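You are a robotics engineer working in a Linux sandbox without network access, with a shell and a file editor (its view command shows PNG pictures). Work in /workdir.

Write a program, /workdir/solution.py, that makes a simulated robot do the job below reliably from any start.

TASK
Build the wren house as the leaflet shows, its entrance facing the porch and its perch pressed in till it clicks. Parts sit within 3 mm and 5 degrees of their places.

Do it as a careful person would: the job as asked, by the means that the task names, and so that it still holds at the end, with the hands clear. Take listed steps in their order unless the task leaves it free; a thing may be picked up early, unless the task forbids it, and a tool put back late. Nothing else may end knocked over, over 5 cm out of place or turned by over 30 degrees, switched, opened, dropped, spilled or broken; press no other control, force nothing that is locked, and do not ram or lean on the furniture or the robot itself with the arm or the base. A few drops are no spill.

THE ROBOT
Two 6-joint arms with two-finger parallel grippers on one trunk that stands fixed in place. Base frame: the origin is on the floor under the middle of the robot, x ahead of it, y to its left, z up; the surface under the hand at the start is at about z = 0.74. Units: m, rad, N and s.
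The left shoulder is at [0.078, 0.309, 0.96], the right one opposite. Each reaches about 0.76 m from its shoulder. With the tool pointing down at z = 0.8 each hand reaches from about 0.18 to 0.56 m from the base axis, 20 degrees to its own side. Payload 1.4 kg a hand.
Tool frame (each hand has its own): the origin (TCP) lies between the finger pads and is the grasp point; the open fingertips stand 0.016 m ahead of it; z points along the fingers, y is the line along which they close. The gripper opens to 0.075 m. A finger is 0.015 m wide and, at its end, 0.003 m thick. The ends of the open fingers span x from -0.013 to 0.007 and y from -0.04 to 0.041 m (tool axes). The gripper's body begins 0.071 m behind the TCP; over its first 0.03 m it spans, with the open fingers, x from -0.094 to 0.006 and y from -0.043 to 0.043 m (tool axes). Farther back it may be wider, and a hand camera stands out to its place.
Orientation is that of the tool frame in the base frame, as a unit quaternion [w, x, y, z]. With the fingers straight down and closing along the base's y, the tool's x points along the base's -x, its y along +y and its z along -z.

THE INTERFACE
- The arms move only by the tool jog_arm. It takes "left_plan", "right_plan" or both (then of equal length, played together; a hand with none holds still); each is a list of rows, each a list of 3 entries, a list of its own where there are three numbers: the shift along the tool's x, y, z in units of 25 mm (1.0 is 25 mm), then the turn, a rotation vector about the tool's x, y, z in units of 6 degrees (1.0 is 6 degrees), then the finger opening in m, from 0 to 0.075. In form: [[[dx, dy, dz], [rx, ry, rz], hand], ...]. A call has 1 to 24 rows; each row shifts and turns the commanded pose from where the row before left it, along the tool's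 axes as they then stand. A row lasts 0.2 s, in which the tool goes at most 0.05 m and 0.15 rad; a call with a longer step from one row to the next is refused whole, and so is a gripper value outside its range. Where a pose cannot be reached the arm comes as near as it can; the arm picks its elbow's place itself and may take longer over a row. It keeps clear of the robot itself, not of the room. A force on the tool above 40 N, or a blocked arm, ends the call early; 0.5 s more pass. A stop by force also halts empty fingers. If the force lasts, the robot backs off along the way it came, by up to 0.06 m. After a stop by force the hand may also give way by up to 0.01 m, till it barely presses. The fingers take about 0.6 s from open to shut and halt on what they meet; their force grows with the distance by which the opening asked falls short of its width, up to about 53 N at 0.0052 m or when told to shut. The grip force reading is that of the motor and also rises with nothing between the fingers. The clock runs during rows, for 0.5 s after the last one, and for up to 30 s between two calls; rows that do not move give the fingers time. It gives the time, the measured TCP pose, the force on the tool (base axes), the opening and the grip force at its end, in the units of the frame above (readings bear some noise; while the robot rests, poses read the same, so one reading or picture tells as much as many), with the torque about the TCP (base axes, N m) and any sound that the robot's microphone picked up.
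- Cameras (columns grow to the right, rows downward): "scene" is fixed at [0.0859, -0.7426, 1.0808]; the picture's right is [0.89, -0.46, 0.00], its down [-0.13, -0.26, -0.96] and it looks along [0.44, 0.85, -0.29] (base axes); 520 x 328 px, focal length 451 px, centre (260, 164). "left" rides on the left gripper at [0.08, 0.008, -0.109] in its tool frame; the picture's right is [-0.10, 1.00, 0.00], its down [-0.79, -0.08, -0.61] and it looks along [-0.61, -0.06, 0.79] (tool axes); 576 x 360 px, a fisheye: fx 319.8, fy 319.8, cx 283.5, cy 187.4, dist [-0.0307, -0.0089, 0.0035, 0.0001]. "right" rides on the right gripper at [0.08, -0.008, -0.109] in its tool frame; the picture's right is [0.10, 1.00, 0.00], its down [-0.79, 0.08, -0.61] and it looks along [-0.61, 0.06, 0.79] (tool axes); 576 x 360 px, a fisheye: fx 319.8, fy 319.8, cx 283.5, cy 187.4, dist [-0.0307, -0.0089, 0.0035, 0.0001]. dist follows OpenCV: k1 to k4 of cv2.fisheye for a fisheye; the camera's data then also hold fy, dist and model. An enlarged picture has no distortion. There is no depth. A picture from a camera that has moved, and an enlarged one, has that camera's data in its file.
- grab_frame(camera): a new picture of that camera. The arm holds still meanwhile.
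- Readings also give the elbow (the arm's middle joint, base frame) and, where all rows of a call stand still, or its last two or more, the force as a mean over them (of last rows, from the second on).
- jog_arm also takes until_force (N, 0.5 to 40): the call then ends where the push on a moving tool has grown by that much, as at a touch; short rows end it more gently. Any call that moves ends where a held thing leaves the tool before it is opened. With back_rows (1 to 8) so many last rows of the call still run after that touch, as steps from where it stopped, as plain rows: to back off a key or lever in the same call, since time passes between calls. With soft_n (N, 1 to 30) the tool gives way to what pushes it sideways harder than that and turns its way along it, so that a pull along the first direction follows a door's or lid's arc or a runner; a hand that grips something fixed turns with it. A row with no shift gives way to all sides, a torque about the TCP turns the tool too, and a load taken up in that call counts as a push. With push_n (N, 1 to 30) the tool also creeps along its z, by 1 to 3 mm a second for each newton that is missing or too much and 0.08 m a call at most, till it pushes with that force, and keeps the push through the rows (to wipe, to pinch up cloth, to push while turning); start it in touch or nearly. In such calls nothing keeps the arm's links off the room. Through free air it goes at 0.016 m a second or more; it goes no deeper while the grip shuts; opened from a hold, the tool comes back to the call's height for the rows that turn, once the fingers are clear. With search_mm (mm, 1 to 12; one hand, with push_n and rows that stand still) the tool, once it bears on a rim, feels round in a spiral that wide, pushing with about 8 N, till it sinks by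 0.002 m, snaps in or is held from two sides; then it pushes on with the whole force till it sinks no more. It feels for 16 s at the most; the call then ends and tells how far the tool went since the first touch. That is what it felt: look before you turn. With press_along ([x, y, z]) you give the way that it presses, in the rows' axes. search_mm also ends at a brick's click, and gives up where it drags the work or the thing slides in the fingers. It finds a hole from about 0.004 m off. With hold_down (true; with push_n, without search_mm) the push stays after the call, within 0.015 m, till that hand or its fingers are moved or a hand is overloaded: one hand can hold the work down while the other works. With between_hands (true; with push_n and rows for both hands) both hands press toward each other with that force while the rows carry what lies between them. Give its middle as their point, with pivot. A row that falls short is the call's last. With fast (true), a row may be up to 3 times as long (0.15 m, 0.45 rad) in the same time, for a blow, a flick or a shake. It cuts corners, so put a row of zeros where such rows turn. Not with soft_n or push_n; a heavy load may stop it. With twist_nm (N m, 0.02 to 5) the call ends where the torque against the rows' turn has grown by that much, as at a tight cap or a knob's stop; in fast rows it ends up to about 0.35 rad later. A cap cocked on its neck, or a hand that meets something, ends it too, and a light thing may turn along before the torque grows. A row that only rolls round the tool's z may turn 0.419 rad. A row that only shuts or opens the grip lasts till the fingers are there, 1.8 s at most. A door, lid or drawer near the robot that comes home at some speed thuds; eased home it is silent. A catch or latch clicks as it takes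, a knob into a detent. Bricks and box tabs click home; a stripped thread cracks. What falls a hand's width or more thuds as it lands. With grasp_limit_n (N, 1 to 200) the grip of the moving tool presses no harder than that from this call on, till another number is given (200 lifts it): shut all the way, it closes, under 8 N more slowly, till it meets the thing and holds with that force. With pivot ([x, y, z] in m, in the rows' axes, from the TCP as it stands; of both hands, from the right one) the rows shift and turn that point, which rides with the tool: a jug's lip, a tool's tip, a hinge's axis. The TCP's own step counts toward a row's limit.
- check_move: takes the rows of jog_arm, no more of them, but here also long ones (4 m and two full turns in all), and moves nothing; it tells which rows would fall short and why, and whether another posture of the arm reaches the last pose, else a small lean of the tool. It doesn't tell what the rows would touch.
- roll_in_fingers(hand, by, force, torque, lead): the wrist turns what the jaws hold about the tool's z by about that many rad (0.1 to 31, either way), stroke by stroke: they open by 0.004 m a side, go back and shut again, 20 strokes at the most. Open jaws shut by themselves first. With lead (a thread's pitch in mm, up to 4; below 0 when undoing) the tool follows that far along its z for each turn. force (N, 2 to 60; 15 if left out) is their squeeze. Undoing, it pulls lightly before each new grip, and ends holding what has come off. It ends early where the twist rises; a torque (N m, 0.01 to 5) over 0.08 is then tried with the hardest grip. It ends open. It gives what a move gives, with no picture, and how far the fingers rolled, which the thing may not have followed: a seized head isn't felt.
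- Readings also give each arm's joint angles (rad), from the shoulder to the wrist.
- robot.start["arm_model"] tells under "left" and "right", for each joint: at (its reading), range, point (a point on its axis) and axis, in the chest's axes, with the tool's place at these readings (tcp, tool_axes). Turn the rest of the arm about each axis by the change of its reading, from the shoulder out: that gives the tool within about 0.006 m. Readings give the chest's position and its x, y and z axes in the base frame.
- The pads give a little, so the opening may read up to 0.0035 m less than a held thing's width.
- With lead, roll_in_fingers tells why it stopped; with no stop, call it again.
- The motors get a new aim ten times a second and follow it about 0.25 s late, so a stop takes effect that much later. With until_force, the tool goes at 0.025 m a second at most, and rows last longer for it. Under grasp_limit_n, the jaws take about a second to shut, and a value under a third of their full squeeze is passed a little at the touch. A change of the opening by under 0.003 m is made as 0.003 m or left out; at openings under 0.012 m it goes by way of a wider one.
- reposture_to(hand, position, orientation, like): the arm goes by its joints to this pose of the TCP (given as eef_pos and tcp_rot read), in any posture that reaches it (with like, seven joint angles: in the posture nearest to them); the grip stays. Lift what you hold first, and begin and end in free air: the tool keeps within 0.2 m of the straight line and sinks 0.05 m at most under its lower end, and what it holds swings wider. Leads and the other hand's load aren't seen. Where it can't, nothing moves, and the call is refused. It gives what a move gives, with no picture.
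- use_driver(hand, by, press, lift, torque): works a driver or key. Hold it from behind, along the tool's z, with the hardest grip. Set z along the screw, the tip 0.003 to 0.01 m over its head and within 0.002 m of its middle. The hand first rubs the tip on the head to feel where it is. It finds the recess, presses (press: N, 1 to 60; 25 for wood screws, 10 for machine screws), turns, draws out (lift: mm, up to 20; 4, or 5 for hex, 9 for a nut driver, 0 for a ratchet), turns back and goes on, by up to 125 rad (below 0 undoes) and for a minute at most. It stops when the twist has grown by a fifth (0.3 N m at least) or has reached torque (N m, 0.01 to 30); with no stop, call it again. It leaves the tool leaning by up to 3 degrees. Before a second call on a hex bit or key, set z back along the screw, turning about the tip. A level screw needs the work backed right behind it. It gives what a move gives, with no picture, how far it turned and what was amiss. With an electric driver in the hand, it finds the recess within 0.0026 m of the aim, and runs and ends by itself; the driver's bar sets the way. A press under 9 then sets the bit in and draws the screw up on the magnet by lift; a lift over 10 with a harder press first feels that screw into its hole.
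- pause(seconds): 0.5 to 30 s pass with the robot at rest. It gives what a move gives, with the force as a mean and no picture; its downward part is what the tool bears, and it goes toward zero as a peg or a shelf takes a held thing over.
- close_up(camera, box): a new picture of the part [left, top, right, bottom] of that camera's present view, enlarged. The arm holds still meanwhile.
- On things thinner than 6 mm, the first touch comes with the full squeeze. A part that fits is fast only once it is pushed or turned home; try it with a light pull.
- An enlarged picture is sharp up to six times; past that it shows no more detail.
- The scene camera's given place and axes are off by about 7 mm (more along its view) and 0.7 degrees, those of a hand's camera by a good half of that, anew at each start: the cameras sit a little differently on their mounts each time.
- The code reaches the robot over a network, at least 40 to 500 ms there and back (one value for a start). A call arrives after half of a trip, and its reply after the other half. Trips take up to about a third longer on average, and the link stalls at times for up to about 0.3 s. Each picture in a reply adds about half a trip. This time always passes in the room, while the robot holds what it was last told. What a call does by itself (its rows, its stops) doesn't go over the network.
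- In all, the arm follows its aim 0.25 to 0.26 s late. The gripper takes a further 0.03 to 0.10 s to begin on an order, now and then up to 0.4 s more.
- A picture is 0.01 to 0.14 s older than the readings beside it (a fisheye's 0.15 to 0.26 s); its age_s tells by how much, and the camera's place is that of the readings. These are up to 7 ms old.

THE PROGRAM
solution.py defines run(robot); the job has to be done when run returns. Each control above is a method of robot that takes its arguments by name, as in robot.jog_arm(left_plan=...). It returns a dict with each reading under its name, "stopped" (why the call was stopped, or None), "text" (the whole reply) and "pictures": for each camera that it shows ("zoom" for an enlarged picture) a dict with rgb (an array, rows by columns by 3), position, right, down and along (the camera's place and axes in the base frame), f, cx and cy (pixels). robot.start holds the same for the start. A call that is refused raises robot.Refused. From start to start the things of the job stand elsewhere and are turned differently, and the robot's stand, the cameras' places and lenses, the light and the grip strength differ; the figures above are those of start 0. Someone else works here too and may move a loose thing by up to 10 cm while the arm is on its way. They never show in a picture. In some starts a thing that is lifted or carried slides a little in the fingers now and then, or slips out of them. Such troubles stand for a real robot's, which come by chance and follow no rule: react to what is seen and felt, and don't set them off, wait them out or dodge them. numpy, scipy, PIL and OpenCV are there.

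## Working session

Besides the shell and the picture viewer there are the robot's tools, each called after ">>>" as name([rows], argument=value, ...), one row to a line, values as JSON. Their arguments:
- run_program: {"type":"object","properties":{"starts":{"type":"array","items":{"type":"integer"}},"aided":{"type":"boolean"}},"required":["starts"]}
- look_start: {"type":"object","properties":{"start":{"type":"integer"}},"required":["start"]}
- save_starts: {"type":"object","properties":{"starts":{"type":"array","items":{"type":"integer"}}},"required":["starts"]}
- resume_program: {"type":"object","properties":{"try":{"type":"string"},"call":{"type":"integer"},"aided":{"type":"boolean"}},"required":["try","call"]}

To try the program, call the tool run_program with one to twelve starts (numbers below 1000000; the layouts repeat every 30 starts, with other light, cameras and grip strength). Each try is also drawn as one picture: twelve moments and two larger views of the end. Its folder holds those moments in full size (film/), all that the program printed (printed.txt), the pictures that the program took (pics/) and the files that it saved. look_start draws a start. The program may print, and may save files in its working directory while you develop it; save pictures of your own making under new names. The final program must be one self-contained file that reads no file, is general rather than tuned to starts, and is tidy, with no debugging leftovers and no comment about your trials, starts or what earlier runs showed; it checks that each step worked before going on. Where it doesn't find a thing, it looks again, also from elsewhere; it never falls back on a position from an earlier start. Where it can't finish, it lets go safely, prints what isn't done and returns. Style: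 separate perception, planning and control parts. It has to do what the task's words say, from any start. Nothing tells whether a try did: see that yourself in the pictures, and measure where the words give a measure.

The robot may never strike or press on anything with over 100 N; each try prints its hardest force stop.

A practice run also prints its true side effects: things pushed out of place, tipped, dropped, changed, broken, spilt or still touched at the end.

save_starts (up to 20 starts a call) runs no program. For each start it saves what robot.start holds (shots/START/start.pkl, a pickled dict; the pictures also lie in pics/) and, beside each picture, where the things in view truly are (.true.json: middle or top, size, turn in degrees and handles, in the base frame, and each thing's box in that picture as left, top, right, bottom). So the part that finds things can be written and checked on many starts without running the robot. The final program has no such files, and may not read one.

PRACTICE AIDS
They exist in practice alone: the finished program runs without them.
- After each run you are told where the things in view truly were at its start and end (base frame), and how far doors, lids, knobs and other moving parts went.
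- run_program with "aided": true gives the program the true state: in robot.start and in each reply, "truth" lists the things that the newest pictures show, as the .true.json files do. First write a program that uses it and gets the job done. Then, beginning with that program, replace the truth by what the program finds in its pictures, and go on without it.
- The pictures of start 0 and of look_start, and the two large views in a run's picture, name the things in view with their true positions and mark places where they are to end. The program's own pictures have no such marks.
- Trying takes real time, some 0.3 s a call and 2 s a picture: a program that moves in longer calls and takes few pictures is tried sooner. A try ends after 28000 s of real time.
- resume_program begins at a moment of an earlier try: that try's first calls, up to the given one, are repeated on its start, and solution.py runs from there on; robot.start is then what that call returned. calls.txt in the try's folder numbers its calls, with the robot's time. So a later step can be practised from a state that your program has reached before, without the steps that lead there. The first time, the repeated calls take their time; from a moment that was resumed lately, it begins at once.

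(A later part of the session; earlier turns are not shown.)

```bash
cd /workdir; cat src/h_job.py
```

```text
from g_control import *

# ======================================================================================================================
# The job
# ======================================================================================================================


def overview(x, y, z, heading):
    return shift(x, y, z) @ turn("z", heading) @ DOWN


OVERVIEWS = {"right": [overview(330, -40, 955, 42), overview(415, -220, 960, 10), overview(235, -240, 980, 0)],
             "left": [overview(345, 130, 980, -28), overview(395, 340, 980, 0), overview(250, 340, 995, 0)]}
FINGERTIPS = np.array([(0, -15, 16), (0, 15, 16)]) * MM
SPIRAL = np.array([np.interp(k, (0, 36, 48), (0, 7.5 * MM, 0)) * rot((0, 0.65 * k, 0))[:, 0] for k in range(49)])


class Builder:
    """Builds the house step by step, and looks after each step whether it worked."""

    STEPS_PER_PART = 24

    def __init__(self, robot):
        self.control = Control(robot)
        self.scene = self.control.scene
        self.planner = Planner(self.scene)
        self.surveys, self.sited = 0, False
        self.place = self.grip = self.setback = None

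    # ---- moving

    def go(self, hand, tool):
        for _ in range(2):
            self.control.follow(hand, self.planner.route(hand, tool))
            if travel(self.scene.tool(hand), tool) < 0.03:
                return
        raise Setback(f"the {hand} arm falls short of its goal")

    def go_to_any(self, hand, tools):
        """Takes a hand to the first of these poses that it gets to; tells whether there was one."""
        for tool in tools:
            try:
                route = self.planner.route(hand, tool)
            except Setback:
                continue
            self.control.follow(hand, route)
            return True
        return False

    def park(self, hand):
        if travel(self.scene.tool(hand), PARKING[hand]) > 0.08:
            self.go(hand, PARKING[hand])

    def withdraw(self, hand, ways=None):
        """Takes a hand, and what it holds, straight out of a tight spot."""
        scene, planner, load = self.scene, self.planner, self.scene.load(hand)
        ways = ways if load is None else [planner.way_off(load)]
        tool = planner.way_out(hand, scene.tool(hand), scene.gap[hand], ways, load, planner.other_arm(hand))[0]
        if travel(tool, scene.tool(hand)) > 0.001:
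            self.control.move(hand, tool)

    @contextmanager
    def working_at(self, hand, tool):
        """A setback in this block makes the planner shun the tool pose."""
        try:
            yield
        except Setback:
            self.planner.shunned[hand].append(tool)
            raise

    # ---- looking

    def views(self, hand, *things):
        """A whole picture of a hand's camera, or an enlarged one where that holds all of the things."""
        points = np.vstack([apply(self.scene.where(thing), thing.shape.skin) for thing in things])
        return [self.control.look(hand, self.control.box_round(hand, points))]

    def require(self, thing, seen):
        if not seen:
            if not thing.held:
                self.scene.lose(thing)
            raise Setback(f"the {thing.shape.name} is not seen where it should be")

    def see(self, hand, thing, twins=False):
        """Measures a thing that should be in view. One that is held is known well enough if it is not."""
        root = self.scene.root(thing)
        self.require(root, self.scene.sight(self.views(hand, root, thing), thing, twins) or root.held)

    def see_at_house(self, part, hands):
        """Measures the house and a part at it with the cameras of these hands. Gives those of the two that were seen."""
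        scene, seen = self.scene, set()
        if part.held:
            scene.loosen_load(part.on, 0.5)
        for hand in hands:
            views = self.views(hand, scene.house, part)
            if scene.sight(views, scene.house):
                seen.add(scene.house)
            if part.shape is PERCH:
                views = self.views(hand, part)
                scene.loosen_house(0.5)
                scene.sight(views, scene.house)
            if scene.sight(views, part):
                seen.add(part)
        return seen

    def watch(self, hand, part):
        """Takes a free hand to one pose after another till its camera sees a part at the house. Gives what it saw."""
        self.control.fingers(hand, OPEN)
        tools, seen = self.planner.witnesses(hand, part), set()
        for first in (0, 3, 6):
            if part not in seen and self.go_to_any(hand, tools[first:first + 3]):
                seen |= self.see_at_house(part, [hand])
        return seen

    def survey(self):
        """Looks over the bench with both hands, each time from somewhat other poses, and finds the things."""
        views, aside = [], shift(*np.minimum(self.surveys, 1) * self.planner.random.uniform(-25, 25, 3))
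        self.surveys += 1
        for hand, tools in OVERVIEWS.items():
            self.park(OTHER[hand])
            self.control.fingers(hand, OPEN)
            measured = self.surveys > 1
            for tool in tools:
                if self.go_to_any(hand, [aside @ tool, tool]):
                    views.append(self.control.look(hand))
                    measured = measured or self.scene.find_fingers(self.control.look(hand, FINGER_BOX))
        self.scene.take_stock(views)

    def spot(self, hand, hunt):
        """Searches a new picture for a missing thing, and tells whether an enlarged one bears a find out."""
        scene, thing, view = self.scene, hunt.thing, self.control.look(hand)
        for other in (scene.house, scene.rack, scene.tray):
            scene.sight([view], other)
        last = thing.local
        if scene.search([view], thing, scene.sockets(thing)):
            if scene.sight(self.views(hand, thing), thing, True):
                return True
            thing.local, thing.missing = last, True
        hunt.searched(view)
        return False

    def find(self, thing):
        """Searches for a thing, again and again where it is likeliest to be."""
        scene, hunt = self.scene, Hunt(self.scene, thing)
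        free = [hand for hand in HANDS if scene.load(hand) is None]
        for count in range(14):
            spot, thing.fallen = hunt.next_spot(), thing.fallen or (count > 2 and thing in scene.parts)
            hands = sorted(free, key=lambda hand: np.linalg.norm(scene.tool(hand)[:3, 3] - spot))
            if count == 0 and self.spot(hands[0], hunt):
                return
            for hand in hands:
                self.park(OTHER[hand])
                tools = self.planner.viewpoints(hand, spot)[:4]
                if self.go_to_any(hand, np.roll(tools, -count, axis=0)):
                    self.control.fingers(hand, OPEN)
                    if self.spot(hand, hunt):
                        return
                    break
        raise Setback(f"the {thing.shape.name} is not to be found")

    # ---- taking and letting go

    def take(self, thing, grip):
        """Shuts the fingers on a thing."""
        scene, control, hand = self.scene, self.control, grip.hand

        def miss():
            return np.abs(apply(scene.tool(hand), FINGERTIPS) - apply(scene.where(thing) @ grip.tool, FINGERTIPS)).max()

        if not thing.held:
            self.park(OTHER[hand])
        planned = scene.where(thing) @ grip.tool
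        hover = self.planner.way_out(hand, planned, grip.opening, other=self.planner.other_arm(hand))[0]
        with self.working_at(hand, planned):
            control.fingers(hand, min(scene.gap[hand], grip.opening))
            self.go(hand, hover)
            control.fingers(hand, grip.opening)
            self.see(hand, thing, twins=True)
            tool = scene.where(thing) @ grip.tool
            if travel(planned, tool) > 0.025 or np.linalg.norm((tool - planned)[:3, 3]) > 0.012:
                return
            hover = tool @ inv(planned) @ hover
            control.move(hand, hover, pose(tool[:3, :3], tool[:3, 3] + 0.005 * unit((hover - tool)[:3, 3])), step=0.01)
            self.see(hand, thing)
            if travel(scene.where(thing) @ grip.tool, tool) > 0.015:
                raise Setback(f"the {thing.shape.name} has been moved")
            control.settle(hand, scene.where(thing) @ grip.tool, miss, 0.001)
            control.fingers(hand, SHUT)
            if not -0.0035 < scene.gap[hand] - grip.width < 0.002:
                control.fingers(hand, grip.opening)
                control.move(hand, hover)
                raise Setback(f"the fingers missed the {thing.shape.name}")
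        scene.grasp(thing, hand, grip.tool)
        self.grip = grip

    def release(self, thing, opening=None):
        scene, hand = self.scene, thing.on
        scene.put(thing, None, scene.where(thing), doubt(2, 2))
        self.control.fingers(hand, opening or let_go(scene.gap[hand]))

    def lay_down(self, part, T, grip):
        """Lays a part down at T, or as nearly so as it can be with the tool at the pose grip in its frame."""
        scene, hand = self.scene, part.on
        lowest = [apply(resting, part.shape.skin)[:, 2].min() for resting in (T, T @ grip @ part.local)]
        tool = pose(None, (0, 0, max(lowest[0] - lowest[1], 0))) @ T @ grip
        self.park(OTHER[hand])
        with self.working_at(hand, tool):
            self.go(hand, LIFT @ tool)
            views = [self.control.look(hand)]
            for thing in (scene.tray, scene.house):
                scene.sight(views, thing)
            self.control.move(hand, shift(z=6) @ tool)
            self.control.move(hand, shift(z=-1) @ tool, step=0.002)
        self.release(part)
        resting = scene.resting_pose(part, T)
        scene.put(part, None, T if resting is None else resting, doubt(3, 3))
        self.withdraw(hand)
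        self.see(hand, part)

    def hand_over(self, part, T, grip):
        """Holds a part at T for the other hand to take with that grip."""
        giver = part.on
        self.park(grip.hand)
        self.go(giver, T @ inv(part.local))
        self.take(part, grip)
        if part.on == grip.hand:
            self.control.fingers(giver, let_go(self.scene.gap[giver]))
            self.scene.loosen_load(grip.hand, 3)
            self.withdraw(giver)
            self.park(giver)

    def regrip(self, part):
        """Lays a part down or hands it over, so that it can be taken with a grip that leads to its place."""
        scene, planner, hand = self.scene, self.planner, part.on
        scene.loosen_load(hand, 1.2)
        scene.sight(self.views(hand, part), part)
        put, held = planner.place_costs(part, self.place), replace(self.grip, tool=inv(part.local))
        for grip in [held.tool, self.grip.tool] + [inv(slip @ part.local) for slip in SLIPS[:4]]:
            T = planner.stopover(part, put, replace(held, tool=grip))
            if T is not None:
                return self.lay_down(part, T, grip)
        meeting = planner.meeting(part, put, held)
        if meeting is None:
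            return self.set_aside(part)
        self.hand_over(part, *meeting)

    def set_aside(self, part):
        """Sets a held part down as it is, on an open spot."""
        T = self.planner.refuge(part)
        if T is None:
            raise Setback(f"the {part.shape.name} can be laid down nowhere")
        part.fallen = True
        self.lay_down(part, T, inv(part.local))

    # ---- the steps

    def lay_floor(self):
        """Slides the floor to where the hands can build on it, unless it is there."""
        scene, house = self.scene, self.scene.house
        for site in self.planner.sites()[:12]:
            if site is None:
                break
            try:
                grip, path = self.planner.slide(site)
            except Setback:
                continue
            self.take(house, grip)
            if house.held:
                self.control.move(grip.hand, *(shift(z=0.5) @ path @ inv(house.local))[::-3][::-1], step=0.02)
                self.release(house, grip.opening)
                self.withdraw(grip.hand, [(0, 0, 1)])
                self.see(grip.hand, house)
                self.sited = max(apart(scene.where(house), site)) < 10 and self.planner.can_build()
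            return
        self.sited = True

    def fetch(self, shape):
        errand = self.planner.errand(shape)
        if errand is None:
            self.sited = self.planner.can_build()
            for part in self.scene.parts:
                if part.shape is shape and part.on is None:
                    self.scene.lose(part)
            raise Setback(f"no grip on the {shape.name} leads to its place")
        part, self.place, grip = errand
        self.take(part, grip)
        self.withdraw(grip.hand)

    def deliver(self, part):
        """Puts a held part into its place, or changes its grip if that does not allow it."""
        scene, control, hand, shape = self.scene, self.control, part.on, part.shape
        seat = self.planner.seat(part, self.place)
        if seat is None:
            return self.regrip(part)
        fitting, aside = Fitting(scene, part, seat), ASIDE.get(shape, SAME)
        self.park(OTHER[hand])
        with self.working_at(hand, fitting.tool(-fitting.guided)):
            self.go(hand, fitting.tool(HOVER, aside))
            scene.loosen_load(hand, 1.5, 0.2)
            seen = self.see_at_house(part, [hand])
            if travel(scene.tool(hand), fitting.tool(HOVER, aside)) > 0.03:
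                return
            watched = self.watch(OTHER[hand], part)
            hands = [OTHER[hand], hand] if part in watched else [hand]
            seen |= watched | self.see_at_house(part, [hand])
            for thing in (scene.house, part):
                self.require(thing, thing in seen)
            if travel(scene.tool(hand), fitting.tool(HOVER, aside)) > 0.03:
                return
            control.move(hand, fitting.tool(10, aside), fitting.tool(5, twist(twist_of(aside) / 4)))
            (self.press if shape is PERCH else self.insert)(fitting, hands)
        self.release(part)
        if shape is not PERCH:
            self.withdraw(hand)
            self.check(part, seat, hands)
        scene.attach(part, seat)

    def aim(self, fitting, hands, dither):
        """Brings a part's leading points just before their holes."""
        hand = fitting.part.on
        self.see_at_house(fitting.part, hands)
        if travel(self.scene.tool(hand), fitting.tool(5)) > 0.025:
            raise Setback(f"the {fitting.part.shape.name} has slid in the fingers")
        self.control.settle(hand, fitting.tool(2, dither), lambda: fitting.miss(dither), 0.0007)

    def insert(self, fitting, hands):
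        """Lowers a part from just before its place into it."""
        shape, hand = fitting.part.shape, fitting.part.on
        for dither in fitting.dithers():
            self.aim(fitting, hands, dither)
            self.control.move(hand, fitting.tool(-fitting.guided - 2, dither), step=0.003, until_force=10)
            self.scene.loosen_house(3 if shape is PANEL else 1)
            if fitting.depth() > fitting.guided - 2.5:
                return
            self.control.move(hand, fitting.tool(5))
            self.scene.loosen_load(hand, 1.2, 0.2)
        raise Setback(f"the {shape.name} does not go in")

    def press(self, fitting, hands):
        """Backs the house with the free hand, finds the hole with the perch's tip, and presses it in till it clicks."""
        scene, control, perch = self.scene, self.control, fitting.part
        hand, backer = perch.on, OTHER[perch.on]
        self.see_at_house(perch, hands)
        backing = self.planner.backing(hand, fitting.tool(-fitting.guided))
        control.fingers(backer, SHUT)
        self.go(backer, scene.where(scene.house) @ shift(y=25) @ backing)
        scene.sight([control.look(backer)], scene.house)
        control.clicked = False
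        for dither in fitting.dithers():
            control.move(backer, scene.where(scene.house) @ shift(y=3) @ backing)
            control.move(backer, scene.where(scene.house) @ backing, step=0.002)
            scene.loosen_house(1)
            if not fitting.entered():
                self.aim(fitting, [hand], dither)
                control.move(hand, fitting.tool(-1, dither), step=0.002)
                self.push(perch, (1.5, 4, 7), SPIRAL)
            if fitting.entered():
                control.move(hand, fitting.squared())
                self.push(perch, (6, 13, 16, 20, 23))
            if control.clicked:
                return
            if not fitting.entered():
                control.move(hand, fitting.tool(6), step=0.003)
                scene.loosen_house(2)
        raise Setback("the perch does not click")

    def push(self, perch, forces, stirring=None):
        """Squeezes the house between the perch and the other hand with one force after another till it clicks, under
        the first of them stirring the perch through these offsets in the floor's frame; then eases off and looks."""
        scene, hand, axes = self.scene, perch.on, self.scene.where(self.scene.house)[:3, :3]
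        squeeze = Squeeze(self.control, {hand: (perch.local[:3, 3], axes[:, 1]), OTHER[hand]: (FINGERTIPS.mean(0), -axes[:, 1])})
        for newtons in forces:
            if self.control.clicked or max(map(squeeze.ground, HANDS)) > 0.02:
                break
            squeeze.to(newtons)
            if stirring is not None and newtons == forces[0]:
                squeeze.stir(hand, stirring @ axes.T)
        squeeze.to(0)
        scene.loosen_house(4)
        scene.loosen_load(hand, 0.7)
        scene.sight([self.control.look(OTHER[hand])], scene.house)
        self.see_at_house(perch, [hand])

    def check(self, part, seat, hands):
        """Looks whether a part that was let go sits in its place."""
        scene = self.scene
        scene.put(part, None, scene.where(scene.house) @ seat, doubt(2, 2))
        part.fallen = True
        self.require(part, part in self.see_at_house(part, hands) or any(part in self.watch(hand, part) for hand in HANDS))
        mm, degrees = min((apart(scene.where(scene.house) @ seat @ like, scene.where(part)) for like in LIKE_TURNS[part.shape]), key=sum)
        if mm > 2.7 or degrees > 4:
            raise Setback(f"the {part.shape.name} sits {mm:.1f} mm and {degrees:.1f} degrees off its place")

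    # ---- the whole

    def left_to_do(self):
        left = list(LEAFLET_ORDER)
        for part in self.scene.parts:
            if part.on is self.scene.house:
                left.remove(part.shape)
        return left

    def step(self):
        scene, shape = self.scene, self.left_to_do()[0]
        bases = [scene.house, scene.tray] + [scene.rack] * (shape in BOARDS)
        missing = [thing for thing in bases + [part for part in scene.parts if part.shape is shape] if thing.missing]
        held = [part for part in scene.parts if part.held]
        if any(thing.local is None for thing in (scene.house, scene.rack, scene.tray)):
            self.survey()
        elif missing:
            self.find(missing[0])
        elif held:
            self.deliver(held[0])
        elif not self.sited:
            self.lay_floor()
        else:
            self.fetch(shape)

    def attempt(self, action, *arguments):
        """Does something; tells whether that went without a setback."""
        try:
            action(*arguments)
        except Setback as setback:
            self.setback = setback
            return False
        return True

    def free_hands(self):
        """Takes both hands out of tight spots. A perch that is in its hole would drag the house along, so it is let go."""
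        scene, perch = self.scene, self.scene.parts[-1]
        if scene.house.held:
            self.release(scene.house, self.grip.opening)
        if perch.held and Fitting(scene, perch, PLACES[PERCH][0]).entered():
            self.release(perch)
        for hand in HANDS:
            self.attempt(self.withdraw, hand)

    def add_part(self):
        """Takes steps till one more part is in its place; tells whether that came about."""
        count = len(self.left_to_do())
        for _ in range(self.STEPS_PER_PART):
            if not self.attempt(self.step):
                self.free_hands()
            if len(self.left_to_do()) < count:
                return True
        return False

    def finish(self):
        """Lays down what is still held and takes the hands away."""
        for part in self.scene.parts:
            if part.held:
                self.attempt(self.set_aside, part)
        self.free_hands()
        for hand in HANDS + HANDS:
            self.attempt(self.park, hand)

    def build(self):
        done = all(self.add_part() for _ in LEAFLET_ORDER)
        if not done:
            print(f"Not in place: {', '.join(shape.name for shape in self.left_to_do())}. Last setback: {self.setback}.")
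        self.finish()


def run(robot):
    Builder(robot).build()
```

```bash
cd /workdir; cat src/f_plan.py
```

```text
from d_scene import *

# ======================================================================================================================
# Planning: sites, grips and routes
# ======================================================================================================================

HOVER = 16.0
DETOUR, FAILURE = 4.0, 3.0
LIFT = shift(z=22)
PARKING = {"left": shift(245, 410, 1005) @ DOWN, "right": shift(245, -410, 1005) @ DOWN}
NEAR_SITES = np.array([SAME, shift(7, 7) @ turn("z", 3), shift(-7, 7) @ turn("z", -3), shift(y=-9)])
HAND_MARKS = np.array([(0, 0, 16), (80, 0, -110), (-90, 45, -80), (-90, -45, -80)]) * MM


class Setback(Exception):
    """A step cannot be planned, or did not work out."""


@dataclass
class Grip:
    """A hand, its tool's pose in the frame of the thing that it takes, the width held and the opening before."""

    hand: str
    tool: np.ndarray
    width: float
    opening: float

    @classmethod
    def listed(cls, hand, shape, turned, index):
        grips = GRIPS[shape]
        return cls(hand, LIKE_TURNS[shape][turned] @ grips.tools[index], grips.widths[index], grips.openings[index])


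class Fitting:
    """A held part and its seat, given in the floor's frame. Lengths along its way count in mm from the first touch."""

    def __init__(self, scene, part, seat):
        self.scene, self.part, self.seat = scene, part, seat
        way, self.guided, leads = WAYS[part.shape]
        self.way, self.leads = np.array(way), np.array(leads) * MM

    def tool(self, out, aside=SAME):
        """The tool's pose with the part so far out, and so displaced in the floor's frame."""
        return (self.scene.where(self.scene.house) @ aside @ self.seat @ drawn_out(self.part.shape, self.guided + out)
                @ inv(self.part.local))

    def offsets(self, aside=SAME):
        """How far the leading points are from where they are to end."""
        return apply(inv(self.scene.where(self.scene.house) @ aside @ self.seat) @ self.scene.where(self.part), self.leads) - self.leads

    def miss(self, aside=SAME):
        return np.linalg.norm(np.cross(self.offsets(aside), self.way), axis=1).max()

    def depth(self):
        return self.guided + (self.offsets() @ self.way).min() / MM

    def entered(self):
        return 2 < self.depth() < self.guided + 6 and self.miss() < 0.008

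    def squared(self):
        """The tool's pose with the part turned about its leading points till it is square to its place."""
        lead, tool = self.leads.mean(0), self.tool(0)
        return pose(None, apply(self.scene.where(self.part), lead) - apply(tool @ self.part.local, lead)) @ tool

    def dithers(self):
        """Displacements across the way for one try after another."""
        u, v = (np.roll(self.way, k) @ self.seat[:3, :3].T for k in (1, 2))
        return [SAME, SAME] + [shift(*w) for w in (u + v, -u - v, u - v, v - u, 2.2 * u, -2.2 * u, 2.2 * v, -2.2 * v)]


def travel(A, B):
    """How far the hand's farthest point moves between tool poses."""
    return np.linalg.norm(apply(A, HAND_MARKS) - apply(B, HAND_MARKS), axis=-1).max(-1)


def cheapest(costs):
    """The indices of the finite costs, the cheapest first."""
    order = np.argsort(costs, axis=None)[:np.isfinite(costs).sum()]
    return zip(*np.unravel_index(order, costs.shape))


def shortest_way(nodes, weights, free):
    """The shortest chain from nodes[0] to nodes[1] whose links are all free, or None. Links are tested as needed."""
    lengths, passed = np.linalg.norm((nodes[:, None] - nodes) * weights, axis=2) + 0.04, set()
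    for _ in range(500):
        before, chain = dijkstra(lengths, indices=1, return_predecessors=True)[1], [0]
        if before[0] < 0:
            break
        while chain[-1] != 1:
            chain.append(before[chain[-1]])
        for link in zip(chain, chain[1:]):
            if link not in passed and not free(*nodes[list(link)]):
                lengths[link] = lengths[link[::-1]] = np.inf
                break
            passed.add(link)
        else:
            return nodes[chain]
    return None


def flat_poses(rows, height):
    """Level poses at a height in mm, from rows of x, y and heading."""
    rows = np.atleast_2d(rows)
    T = np.tile(shift(z=height), (len(rows), 1, 1))
    T[:, :3, :3], T[:, :2, 3] = spin(2, rows[:, 2]), rows[:, :2]
    return T


def place_poses(shape, places):
    """In the floor's frame, each way for a part to sit in these places, and its pose when it hovers before them."""
    seats = np.array([place @ like for place in places for like in LIKE_TURNS[shape]])
    return seats, ASIDE.get(shape, SAME) @ seats @ drawn_out(shape, WAYS[shape][1] + HOVER)


def let_go(widths):
    """The opening that lets go of a thing of that width."""
    return np.minimum(widths + 14 * MM, 0.075)


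class Hunt:
    """Spots on the bench, weighted by how likely it is that a missing thing is there."""

    def __init__(self, scene, thing):
        self.scene, self.thing = scene, thing
        grid = np.mgrid[0.2:0.68:0.03, -0.54:0.57:0.03].reshape(2, -1).T
        self.spots = np.array([(x, y, (scene.support((x, y, 0)) + 8) * MM) for x, y in grid])
        self.nearness = 1 / (1 + (cdist(grid, grid) / 0.05) ** 2) ** 2
        last = next((near.local[:2, 3] for near in (thing, scene.tray) if near.local is not None), grid.mean(0))
        self.weights = 1 / (1 + (np.linalg.norm(grid - last, axis=1) / 0.08) ** 2) ** 2

    def next_spot(self):
        best = np.argmax(self.nearness @ self.weights)
        self.weights *= 1 - 0.5 * self.nearness[best]
        return self.spots[best]

    def searched(self, view):
        """Takes weight off the spots that a view has shown, unless something of the thing's colour lies near them."""
        near = np.linalg.norm(self.spots - view.camera[:3, 3], axis=1) < 0.42
        strays = coloured_spots(view, self.thing.shape.main_colour, TRAY_TOP * MM, 0.01, view.covered(self.scene.lookalikes(self.thing)))
        bare = (cdist(self.spots[:, :2], strays) < 0.04).sum(1) < 15
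        self.weights[near & bare & view.shows(self.spots, self.scene.blinds(view.hand, self.thing))] *= 0.25


class Planner:
    """Plans from what the scene holds. Costs grow near the joints' ends and near the shunned tool poses, at which
    work has failed; they are infinite for what cannot be done."""

    ROUTE_ROOM = 0.016

    def __init__(self, scene):
        self.scene, self.random = scene, np.random.default_rng(0)
        self.shunned = {hand: [] for hand in HANDS}

    # ---- reach and room

    def strain(self, hand, *stages):
        margin = np.min([self.scene.margin(hand, tools) for tools in stages], axis=0)
        return np.where(margin > 3, 4 / np.maximum(margin, 3), np.inf)

    def spheres(self, hand, tools, gaps):
        links, radii = self.scene.arms[hand].spheres(self.scene.posture(hand, tools)[0])
        return np.concatenate([links[:, 2:], hand_centres(tools, gaps)], axis=1), np.r_[radii[2:], HAND_RADII]

    def room(self, hand, tools, gaps, bodies, load=None, other=None):
        """The least distance of an arm and its load from the bodies, the furniture and the other arm's spheres."""
        bodies = bodies + FURNITURE
        centres, radii = self.spheres(hand, tools, gaps)
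        least = clearance(centres, radii, bodies)
        if load is not None:
            carried = tools @ load.local
            skin = apply(carried, load.shape.skin)
            small = np.vstack([apply(T, shape.skin) for shape, T in bodies if shape not in (TRAY, LEAFLET)])
            least = np.min([least, clearance(skin, 0, bodies), clearance(apply(inv(carried), small), 0, [(load.shape, SAME)])], axis=0)
            centres, radii = np.concatenate([centres, skin], axis=1), np.r_[radii, np.zeros(skin.shape[1])]
        if other is not None:
            points, sizes = other
            near = ((centres.min(1) < points.max(0) + 0.12) & (centres.max(1) > points.min(0) - 0.12)).all(1)
            for row in np.flatnonzero(near):
                least[row] = min(least[row], (cdist(centres[row], points) - radii[:, None] - sizes).min())
        return least

    def other_arm(self, hand, tool=None, gap=None):
        """The spheres of the arm that is not this hand's, as it stands or with its tool at that pose."""
        other = OTHER[hand]
        centres, radii = self.spheres(other, (self.scene.tool(other) if tool is None else tool)[None], gap or self.scene.gap[other])
        return centres[0], radii

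    def rate(self, hand, tools, hovers, gaps, bodies, other=None):
        """The costs of working at these tool poses, coming from those, with the fingers so far open."""
        costs = self.strain(hand, tools, hovers)
        rows = np.isfinite(costs)
        gaps = np.broadcast_to(gaps, costs.shape)[rows]
        room = np.minimum(*(self.room(hand, T[rows], gaps, bodies, other=other) for T in (shift(z=1.5) @ tools, hovers)))
        costs[rows] += np.where(room > 0, 1 - np.minimum(room / 0.006, 1), np.inf)
        for tool in self.shunned[hand]:
            costs += FAILURE * np.maximum(1 - travel(tools, tool) / 0.06, 0)
        return costs

    # ---- ways for an arm

    def route(self, hand, goal):
        """Joint readings between which an arm can go straight, from where it is to a pose of its tool."""
        scene, load = self.scene, self.scene.load(hand)
        if scene.margin(hand, goal) < 1:
            raise Setback("the pose is out of reach")
        bodies, other = scene.bodies(load), self.other_arm(hand)
        ends = np.array([scene.q[hand], scene.angles(hand, goal)])
        end_tools = scene.tool(hand, ends)
        end_room = self.room(hand, end_tools, scene.gap[hand], bodies, load, other)

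        def clear(q):
            tools = scene.tool(hand, q)
            need = (end_room - 0.0015 + 0.12 * travel(tools[:, None], end_tools)).min(1)
            return self.room(hand, tools, scene.gap[hand], bodies, load, other) >= np.minimum(need, self.ROUTE_ROOM)

        def free(a, b):
            way = travel(*(scene.tool(hand, np.linspace(a, b, 9))[k] for k in (slice(8), slice(1, 9)))).sum()
            q = np.linspace(a, b, 3 + int(way / 0.01))
            return clear(q[::4]).all() and clear(q).all()

        if free(*ends):
            return ends
        line = scene.tool(hand, np.linspace(*ends, 5))
        for spread in (0.04, 0.08, 0.14):
            scatter = self.random.normal(size=(400, 6)) * spread * [1, 1, 1, 3, 3, 5] + [0, 0, spread, 0, 0, 0]
            tools = [shift(z=z) @ T for z in (30, 60, 100, 150) for T in line]
            tools += [pose(rot(x[3:]) @ T[:3, :3], T[:3, 3] + x[:3]) for x, T in zip(scatter, self.random.choice(line, 400))]
            q = scene.angles(hand, np.array(tools)[scene.margin(hand, np.array(tools)) > 3])
            way = shortest_way(np.vstack([ends, q[clear(q)][:70]]), [0.4, 0.35, 0.3, 0.2, 0.2, 0.1], free)
            if way is not None:
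                return way
        raise Setback("there is no free route")

    def way_out(self, hand, tool, gap, ways=None, load=None, other=None):
        """The end of the best short straight way from a tool pose in a tight spot into the open, and the room there."""
        bodies, lengths = self.scene.bodies(load), np.arange(0, 81, 4) * MM
        if ways is None:
            level = unit(np.cross(tool[:3, 1], (0, 1e-6, 1)))
            up = np.cross(level, tool[:3, 1])
            ways = [up, -tool[:3, 2], unit(up - tool[:3, 2]), unit(up + 2 * level), unit(up - 2 * level), (0, 0, 1)]
        options = []
        for k, way in enumerate(ways):
            tools = np.array([pose(None, np.multiply(way, length)) @ tool for length in lengths])
            room = self.room(hand, tools, gap, bodies, load, other)
            good = (self.scene.margin(hand, tools) > 2) & ((room > min(room[0] - 0.001, 0)) | (load is not None))
            tightest = np.minimum.accumulate(room)
            if load is None:
                room = np.minimum(room, self.room(hand, tools, 0.0, bodies))
            count = 1 + np.logical_and.accumulate(good[1:]).sum()
            options += zip((room + tightest - 0.03 * lengths - 0.0007 * k)[:count], tools, room)
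        return max(options, key=lambda option: option[0])[1:]

    def way_off(self, thing):
        """The direction in which to take a thing away: out of a socket that it is in, else up."""
        T = self.scene.where(thing)
        for socket in self.scene.sockets(thing):
            if np.linalg.norm((T - socket)[:3, 3]) < 0.025 and T[:3, :3] @ WAYS[thing.shape][0] @ socket[:3, :3] @ WAYS[thing.shape][0] > 0.9:
                return -socket[:3, :3] @ WAYS[thing.shape][0]
        return np.array([0, 0, 1.0])

    def viewpoints(self, hand, point):
        """Tool poses at which a hand's camera has a point before it, from different sides, the handiest first."""
        scene, load = self.scene, self.scene.load(hand)
        aims = np.array([pose(None, -apply(scene.mounts[hand], distance * unit((aside, -0.28, 1))))
                         for distance in (0.28, 0.35, 0.43) for aside in (-0.35, 0, 0.35)])
        tools = np.concatenate([pose(None, point) @ turn("z", heading) @ DOWN @ turn("y", tilt) @ aims
                                for heading in range(0, 360, 20) for tilt in (-30, -15, 0, 15)])
        eyes = (tools @ scene.mounts[hand])[:, :3, 3] - point
        costs = self.strain(hand, tools) + travel(tools, scene.tool(hand)) + 3 * np.linalg.norm(eyes, axis=1)
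        rows, (centres, radii) = np.isfinite(costs), self.other_arm(hand)
        room = self.room(hand, tools[rows], scene.gap[hand], scene.bodies(load), load, (centres, radii + 0.02))
        costs[rows] += np.where(room > self.ROUTE_ROOM + 0.002, 0, np.inf)
        chosen, sides = [], unit(eyes)
        for k, in cheapest(costs):
            if (sides[chosen] @ sides[k] < np.cos(np.radians(14))).all():
                chosen.append(k)
        return tools[chosen]

    def witnesses(self, hand, part):
        """Poses from which a free hand's camera tells how a part stands to the house, the most telling first."""
        scene, (way, _, leads) = self.scene, WAYS[part.shape]
        leads, across = np.array(leads) * MM, np.eye(3) - np.outer(way, way)
        known = np.linalg.inv(doubt(2, 1.5)) + 0.3 * scene.promise(OTHER[hand], scene.tool(OTHER[hand]), part)

        def scatter(tool):
            covariance = np.linalg.inv(known + scene.promise(hand, tool, part))
            slopes = [across @ carry_over(pose(None, lead))[:3] for lead in leads]
            return np.sqrt(max(np.trace(J @ covariance @ J.T) for J in slopes))

        tools = self.viewpoints(hand, apply(scene.where(part), leads.mean(0)))[:30]
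        return tools[np.argsort([scatter(tool) * (1 + 0.01 * k) for k, tool in enumerate(tools)])]

    # ---- taking and placing

    def picking(self, hand, shape, T, bodies):
        """For each like turn and grip, the cost of taking a part that lies at T."""
        grips = GRIPS[shape]
< truncated lines 298-307 >
... def place_costs(self, part, place):
        """For each hand and grip, the cost of putting a part into a place."""
        grips = GRIPS[part.shape]
        return np.array([self.placing(hand, part, [place], grips.tools, grips.widths).min(0) for hand in HANDS])

    def seat(self, part, place):
        """The best seat in a place for a part as it is held, in the floor's frame, or None."""
        costs = self.placing(part.on, part, [place], inv(part.local)[None], self.scene.gap[part.on])
        return place_poses(part.shape, [place])[0][np.argmin(costs)] if costs.min() < 3 * FAILURE else None

    def errand(self, shape):
        """The loose part of that shape to take next (one that has fallen first), its place, and a grip: one that can
        put it in, if there is one, else one from which it can be taken anew. None if there is neither."""
        scene, places = self.scene, self.scene.free_places(shape)
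        loose = [part for part in scene.parts if part.shape is shape and part.on is not scene.house and not part.missing]
        takes = [np.array([self.picking(hand, shape, scene.where(part), scene.bodies(part)) for hand in HANDS]) for part in loose]
        puts = [self.place_costs(loose[0], place) for place in places]
        table = np.array([[min((take + put[:, None]).min(), take.min() + put.min() + DETOUR, 99) for put in puts] for take in takes])
        order = min(permutations(range(len(places)), len(loose)), key=lambda order: table[range(len(loose)), order].sum())
        k = np.argmin(table[range(len(loose)), order] - 50 * np.array([part.fallen for part in loose]))
        part, place, take, put = loose[k], places[order[k]], takes[k], puts[order[k]]
        handed = np.minimum(put[::-1].min(1), DETOUR)[:, None, None]
        for costs, change in ((take + put[:, None], None), (take, self.stopover), (take + handed, self.meeting)):
            for arm, turned, index in list(cheapest(costs))[:25]:
                grip = Grip.listed(HANDS[arm], shape, turned, index)
                if (self.way_out(grip.hand, scene.where(part) @ grip.tool, grip.opening)[1] > 0.005
                        and (change is None or change(part, put, grip) is not None)):
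                    return part, place, grip
        return None

    def open_spots(self, shape, rest, margin, bodies, step, degrees):
        """Poses in which a shape would lie, as rest does, on the bench or the tray with a margin all round."""
        scene = self.scene
        corners = np.vstack([apply(scene.where(thing), np.vstack(thing.shape.corners)) for thing in (scene.rack, scene.tray)])
        lo, hi = corners.min(0), corners.max(0)
        grid = np.mgrid[lo[0]:hi[0]:step, lo[1]:hi[1]:step, 0:6.28:np.radians(degrees)].reshape(3, -1).T
        spots = flat_poses(grid, 0) @ rest
        spots[:, 2, 3] += [(BENCH if shape is FLOOR else scene.support(p)) * MM for p in spots[:, :3, 3]]
        edges = ConvexHull(corners[:, :2]).equations
        skin = apply(spots, shape.skin[::2])
        inside = (skin[..., :2] @ edges[:, :2].T + edges[:, 2]).max((1, 2)) < (0.03 if shape is FLOOR else -margin)
        spots, skin = spots[inside], skin[inside]
        if shape is not FLOOR:
            rim = clearance(skin, 0, [body for body in bodies if body[0] is BORDER], margin) >= margin / 2
            spots, skin, bodies = spots[rim], skin[rim], [body for body in bodies if body[0] not in (TRAY, BORDER)]
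        return spots[clearance(skin, 0, bodies, margin) >= margin]

    def stopover(self, part, put, held):
        """Where a part that is held with this grip is best laid down to be taken anew, given its place_costs; or None."""
        shape, grips, bodies = part.shape, GRIPS[part.shape], self.scene.bodies(part)
        rest, likes, put = RESTS[shape][0], LIKE_TURNS[shape], dict(zip(HANDS, put))

        def depths(tools, gaps):
            """For each like turn and each grip, how far the hand would reach below the surface."""
            centres = hand_centres((rest @ likes[:, None] @ tools).reshape(-1, 4, 4), np.tile(gaps, len(likes)))
            return (HAND_RADII - centres[..., 2]).max(1).reshape(len(likes), -1)

        def strains(arm, tools, fit):
            tools, costs = spots[:, None] @ (likes[:, None] @ tools)[fit], np.full((len(spots),) + fit.shape, np.inf)
            costs[:, fit] = self.strain(arm, tools, LIFT @ tools)
            return costs

        depth, fit = depths(held.tool[None], [let_go(held.width)]), depths(grips.tools, grips.openings) < 0.001
        if depth.min() > 0.005:
            return None
        spots = self.open_spots(shape, turn("z", self.random.uniform(0, 30)) @ rest, 0.025, bodies, 0.035, 30)
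        onward = np.min([(3 * strains(arm, grips.tools, fit) + grips.costs + put[arm]).min((1, 2)) for arm in HANDS], axis=0)
        onward += 2 * np.linalg.norm(spots[:, :3, 3] - self.scene.where(part)[:3, 3], axis=1)
        costs = strains(held.hand, held.tool[None], depth < 0.005) + 200 * np.maximum(depth, 0) + onward[:, None, None]
        for k, turned, _ in list(cheapest(costs))[:60]:
            T = pose(None, (0, 0, max(depth[turned, 0], 0))) @ spots[k] @ likes[turned]
            tool = (T @ held.tool)[None]
            if (np.isfinite(self.rate(held.hand, tool, LIFT @ tool, let_go(held.width), bodies)).all()
                    and any(np.isfinite(self.picking(arm, shape, spots[k], bodies) + put[arm]).any() for arm in HANDS)):
                return T
        return None

    def meeting(self, part, put, held):
        """A pose in mid-air for a part that is held with this grip, and the other hand's grip on it there: one that
        can put it in, given its place_costs, or else any. None if there is none."""
        shape, grips, bodies, taker = part.shape, GRIPS[part.shape], self.scene.bodies(part), OTHER[held.hand]
        giver, options = hand_centres(held.tool[None], let_go(held.width))[0], []
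        costs = np.tile(np.minimum(put[HANDS.index(taker)], 3 * DETOUR) + grips.costs, (len(LIKE_TURNS[shape]), 1))
        for turned, index in cheapest(costs):
            grip = Grip.listed(taker, shape, turned, index)
            distances = cdist(hand_centres(grip.tool[None], grip.opening)[0], giver) - HAND_RADII[:, None] - HAND_RADII
            if distances.min() > 0.012 and len(options) < 24:
                options.append((grip, costs[turned, index]))
        if not options:
            return None
        x = self.random.uniform((0.27, -0.16, 0.92, -np.pi, -1.6, -1.6), (0.45, 0.16, 1.06, np.pi, 1.6, 1.6), (4000, 6))
        poses = np.tile(SAME, (len(x), 1, 1))
        poses[:, :3, :3] = spin(1, x[:, 5]) @ spin(0, x[:, 4]) @ spin(2, x[:, 3]) @ (DOWN @ inv(held.tool))[:3, :3]
        poses[:, :3, 3] = x[:, :3] - poses[:, :3, :3] @ shape.middle

        def strain(grip):
            return self.strain(grip.hand, poses @ grip.tool, poses @ grip.tool @ shift(z=-60))

        costs = np.array([3 * strain(grip) + cost for grip, cost in options]) + 3 * strain(held)
        for k, row in list(cheapest(costs))[:80]:
            T, grip = poses[row], options[k][0]
            rooms = [self.room(a.hand, T @ a.tool @ np.array([SAME, shift(z=-60)]), a.opening, bodies,
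                               other=self.other_arm(a.hand, T @ b.tool, b.opening)) for a, b in ((held, grip), (grip, held))]
            if np.min(rooms) > 0.01 and clearance(apply(T[None], shape.skin), 0, bodies + FURNITURE) >= 0.02:
                return T, grip
        return None

    def refuge(self, part):
        """An open spot on which a held part can be set down as it is, or None."""
        scene, bodies = self.scene, self.scene.bodies(part)
        spots = self.open_spots(part.shape, set_on_level(part.shape, pose(scene.where(part)[:3, :3])), 0.025, bodies, 0.035, 30)
        tools = spots @ inv(part.local)
        costs = self.rate(part.on, tools, LIFT @ tools, let_go(scene.gap[part.on]), bodies)
        return next((spots[k] for k, in cheapest(costs)), None)

    def backing_costs(self, hand, house, bodies, other=None):
        tools, hovers = (house @ shift(y=back) @ BACKINGS for back in (5, 25))
        return self.rate(OTHER[hand], tools, hovers, 0.0, bodies, other) + 1 + BACKINGS[:, 1, 2]

    def backing(self, hand, tool):
        """In the floor's frame, the best pose for the other hand to back the house while this one is at tool."""
        costs = self.backing_costs(hand, self.scene.where(self.scene.house), self.scene.bodies(), self.other_arm(OTHER[hand], tool))
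        if not np.isfinite(costs).any():
            raise Setback("the other hand cannot back the house")
        return BACKINGS[np.argmin(costs)]

    # ---- the house's site

    def steps_left(self):
        """For each shape with loose parts, and each of its free places: the tool poses, in the floor's frame, that put
        a part in and hover before that; the openings after; for each hand and part the costs of getting those grips."""
        scene, steps = self.scene, {}
        for shape in PLACES:
            grips, later = GRIPS[shape], LEAFLET_ORDER[LEAFLET_ORDER.index(shape):]
            loose = [part for part in scene.parts if part.shape is shape and part.on is not scene.house]
            gone = [part for part in scene.parts if part.shape not in later]
            takes = np.array([[np.zeros(len(grips.costs)) if part.missing else
                               self.picking(hand, shape, scene.where(part), scene.bodies(part, scene.house, *gone)).min(0)
                               for part in loose] for hand in HANDS])
            for place in scene.free_places(shape):
                tools, hovers = ((T[:, None] @ grips.tools).reshape(-1, 4, 4) for T in place_poses(shape, [place]))
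                index = np.arange(len(tools)) % len(grips.tools)
                built = [body for body in finished_house(*later[later.count(shape):]) if body[1] is not place]
                keep = clearance(hand_centres(tools, let_go(grips.widths[index])), HAND_RADII, built) > 0.001
                keep &= ((hand_centres(tools, 0.0)[..., 2] - HAND_RADII).min(1) > -0.018) & (grips.costs[index] < grips.RESCUE)
                getting = np.minimum(takes, DETOUR * (3 if shape in BOARDS else 1) + grips.costs)
                steps.setdefault(shape, []).append((tools[keep], hovers[keep], let_go(grips.widths[index[keep]]), getting[..., index[keep]]))
        return steps

    def site_costs(self, sites, steps, thorough):
        """For each pose of the floor, the cost of these steps; unless thorough, with no regard to what is in the way."""
        scene, total = self.scene, np.zeros(len(sites))
        bodies = scene.bodies(scene.house, *scene.parts)
        for shape, places in steps.items():
            table = []
            for tools, hovers, gaps, getting in places:
                tools, hovers, row = sites[:, None] @ tools, sites[:, None] @ hovers, []
                for hand, gets in zip(HANDS, getting):
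                    put = self.rate(hand, tools, hovers, gaps, bodies) if thorough else self.strain(hand, tools, hovers)
                    if shape is PERCH and thorough:
                        put += self.backing_costs(hand, sites[:, None], bodies).min(1, keepdims=True)
                    row.append((put + gets[:, None]).min(2))
                table.append(np.min(row, axis=0))
            total += np.min([sum(costs[k] for costs, k in zip(table, order)) for order in permutations(range(len(table)))], axis=0)
        return total

    def sites(self):
        """Poses for the floor from which the house can be built, even if it ends a little off them, the best first.
        None stands for staying put."""
        scene, steps = self.scene, self.steps_left()
        now, bodies = scene.where(scene.house), scene.bodies(scene.house)
        sites = self.open_spots(FLOOR, RESTS[FLOOR][0], 0.018, bodies, 0.025, 15)
        sites = np.concatenate([now[None], sites[clearance(apply(sites, (0, 0, 0.1))[:, :1], 0.12, FURNITURE[:1]) > 0]])
        moves = np.array([0] + [0.6 + apart(now, site)[0] / 400 + apart(now, site)[1] / 300 for site in sites[1:]])
        bounds, costs = self.site_costs(sites, steps, False) + moves, np.full(len(sites), np.inf)
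        order = [k for k, in cheapest(bounds)]
        for first in range(0, len(order), 20):
            rows = order[first:first + 20]
            if bounds[rows[0]] > np.sort(costs)[min(2, len(costs) - 1)]:
                break
            near = self.site_costs((sites[rows] @ NEAR_SITES[:, None]).reshape(-1, 4, 4), steps, True).reshape(-1, len(rows))
            costs[rows] = np.minimum(near, near[0] + 6).mean(0) + moves[rows]
        return [sites[k] if k else None for k, in cheapest(costs)]

    def can_build(self):
        """Whether the steps that are left can be done with the house where it is."""
        return np.isfinite(self.site_costs(self.scene.where(self.scene.house)[None], self.steps_left(), True)[0])

    def slide(self, site):
        """A grip on the floor, and poses along which it slides the floor toward a site: all the way, if one can."""
        scene = self.scene
        now, bodies, grips = scene.where(scene.house), scene.bodies(scene.house), GRIPS[FLOOR]
        start, change = np.r_[now[:2, 3], np.arctan2(now[1, 0], now[0, 0])], rotvec(inv(now) @ site)[2]
        ends = np.array([start, np.r_[site[:2, 3], start[2] + change]])

        def room(rows):
            return clearance(apply(flat_poses(rows, BENCH + 18), FLOOR.skin), 0, bodies)

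        def steps(a, b):
            return np.linspace(a, b, 2 + int(np.linalg.norm((b - a) * [1, 1, 0.12]) / 0.008))

        def free(a, b):
            rows = steps(a, b)
            return (room(rows) >= np.minimum(0.01, room(start) - 0.001 + 0.1 * np.linalg.norm((rows - start) * [1, 1, 0.1], axis=1))).all()

        rows = start + self.random.random((300, 1)) * (ends[1] - start) + self.random.normal(size=(300, 3)) * [0.03, 0.04, 0.3]
        way = shortest_way(np.vstack([ends, rows[room(rows) > 0.012][:60]]), [1, 1, 0.1], free)
        if way is None:
            raise Setback("there is no free way for the floor")
        path = flat_poses(np.vstack([steps(a, b)[1:] for a, b in zip(way, way[1:])]), BENCH + 18)
        options = []
        for hand in HANDS:
            standing = [body for body in scene.bodies() if body[0] is not FLOOR]
            take = self.picking(hand, FLOOR, now, standing)[0]
            tools = path[:, None] @ grips.tools
            along = np.maximum.accumulate(self.rate(hand, tools, LIFT @ tools, grips.openings, bodies))
            for index in np.flatnonzero(np.isfinite(take + along[0])):
                count = np.isfinite(along[:, index]).sum()
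                options.append((-count, take[index] + along[count - 1, index], hand, index))
        if not options:
            raise Setback("no hand can take the floor")
        count, _, hand, index = min(options)
        return Grip.listed(hand, FLOOR, 0, index), path[:-count]
```

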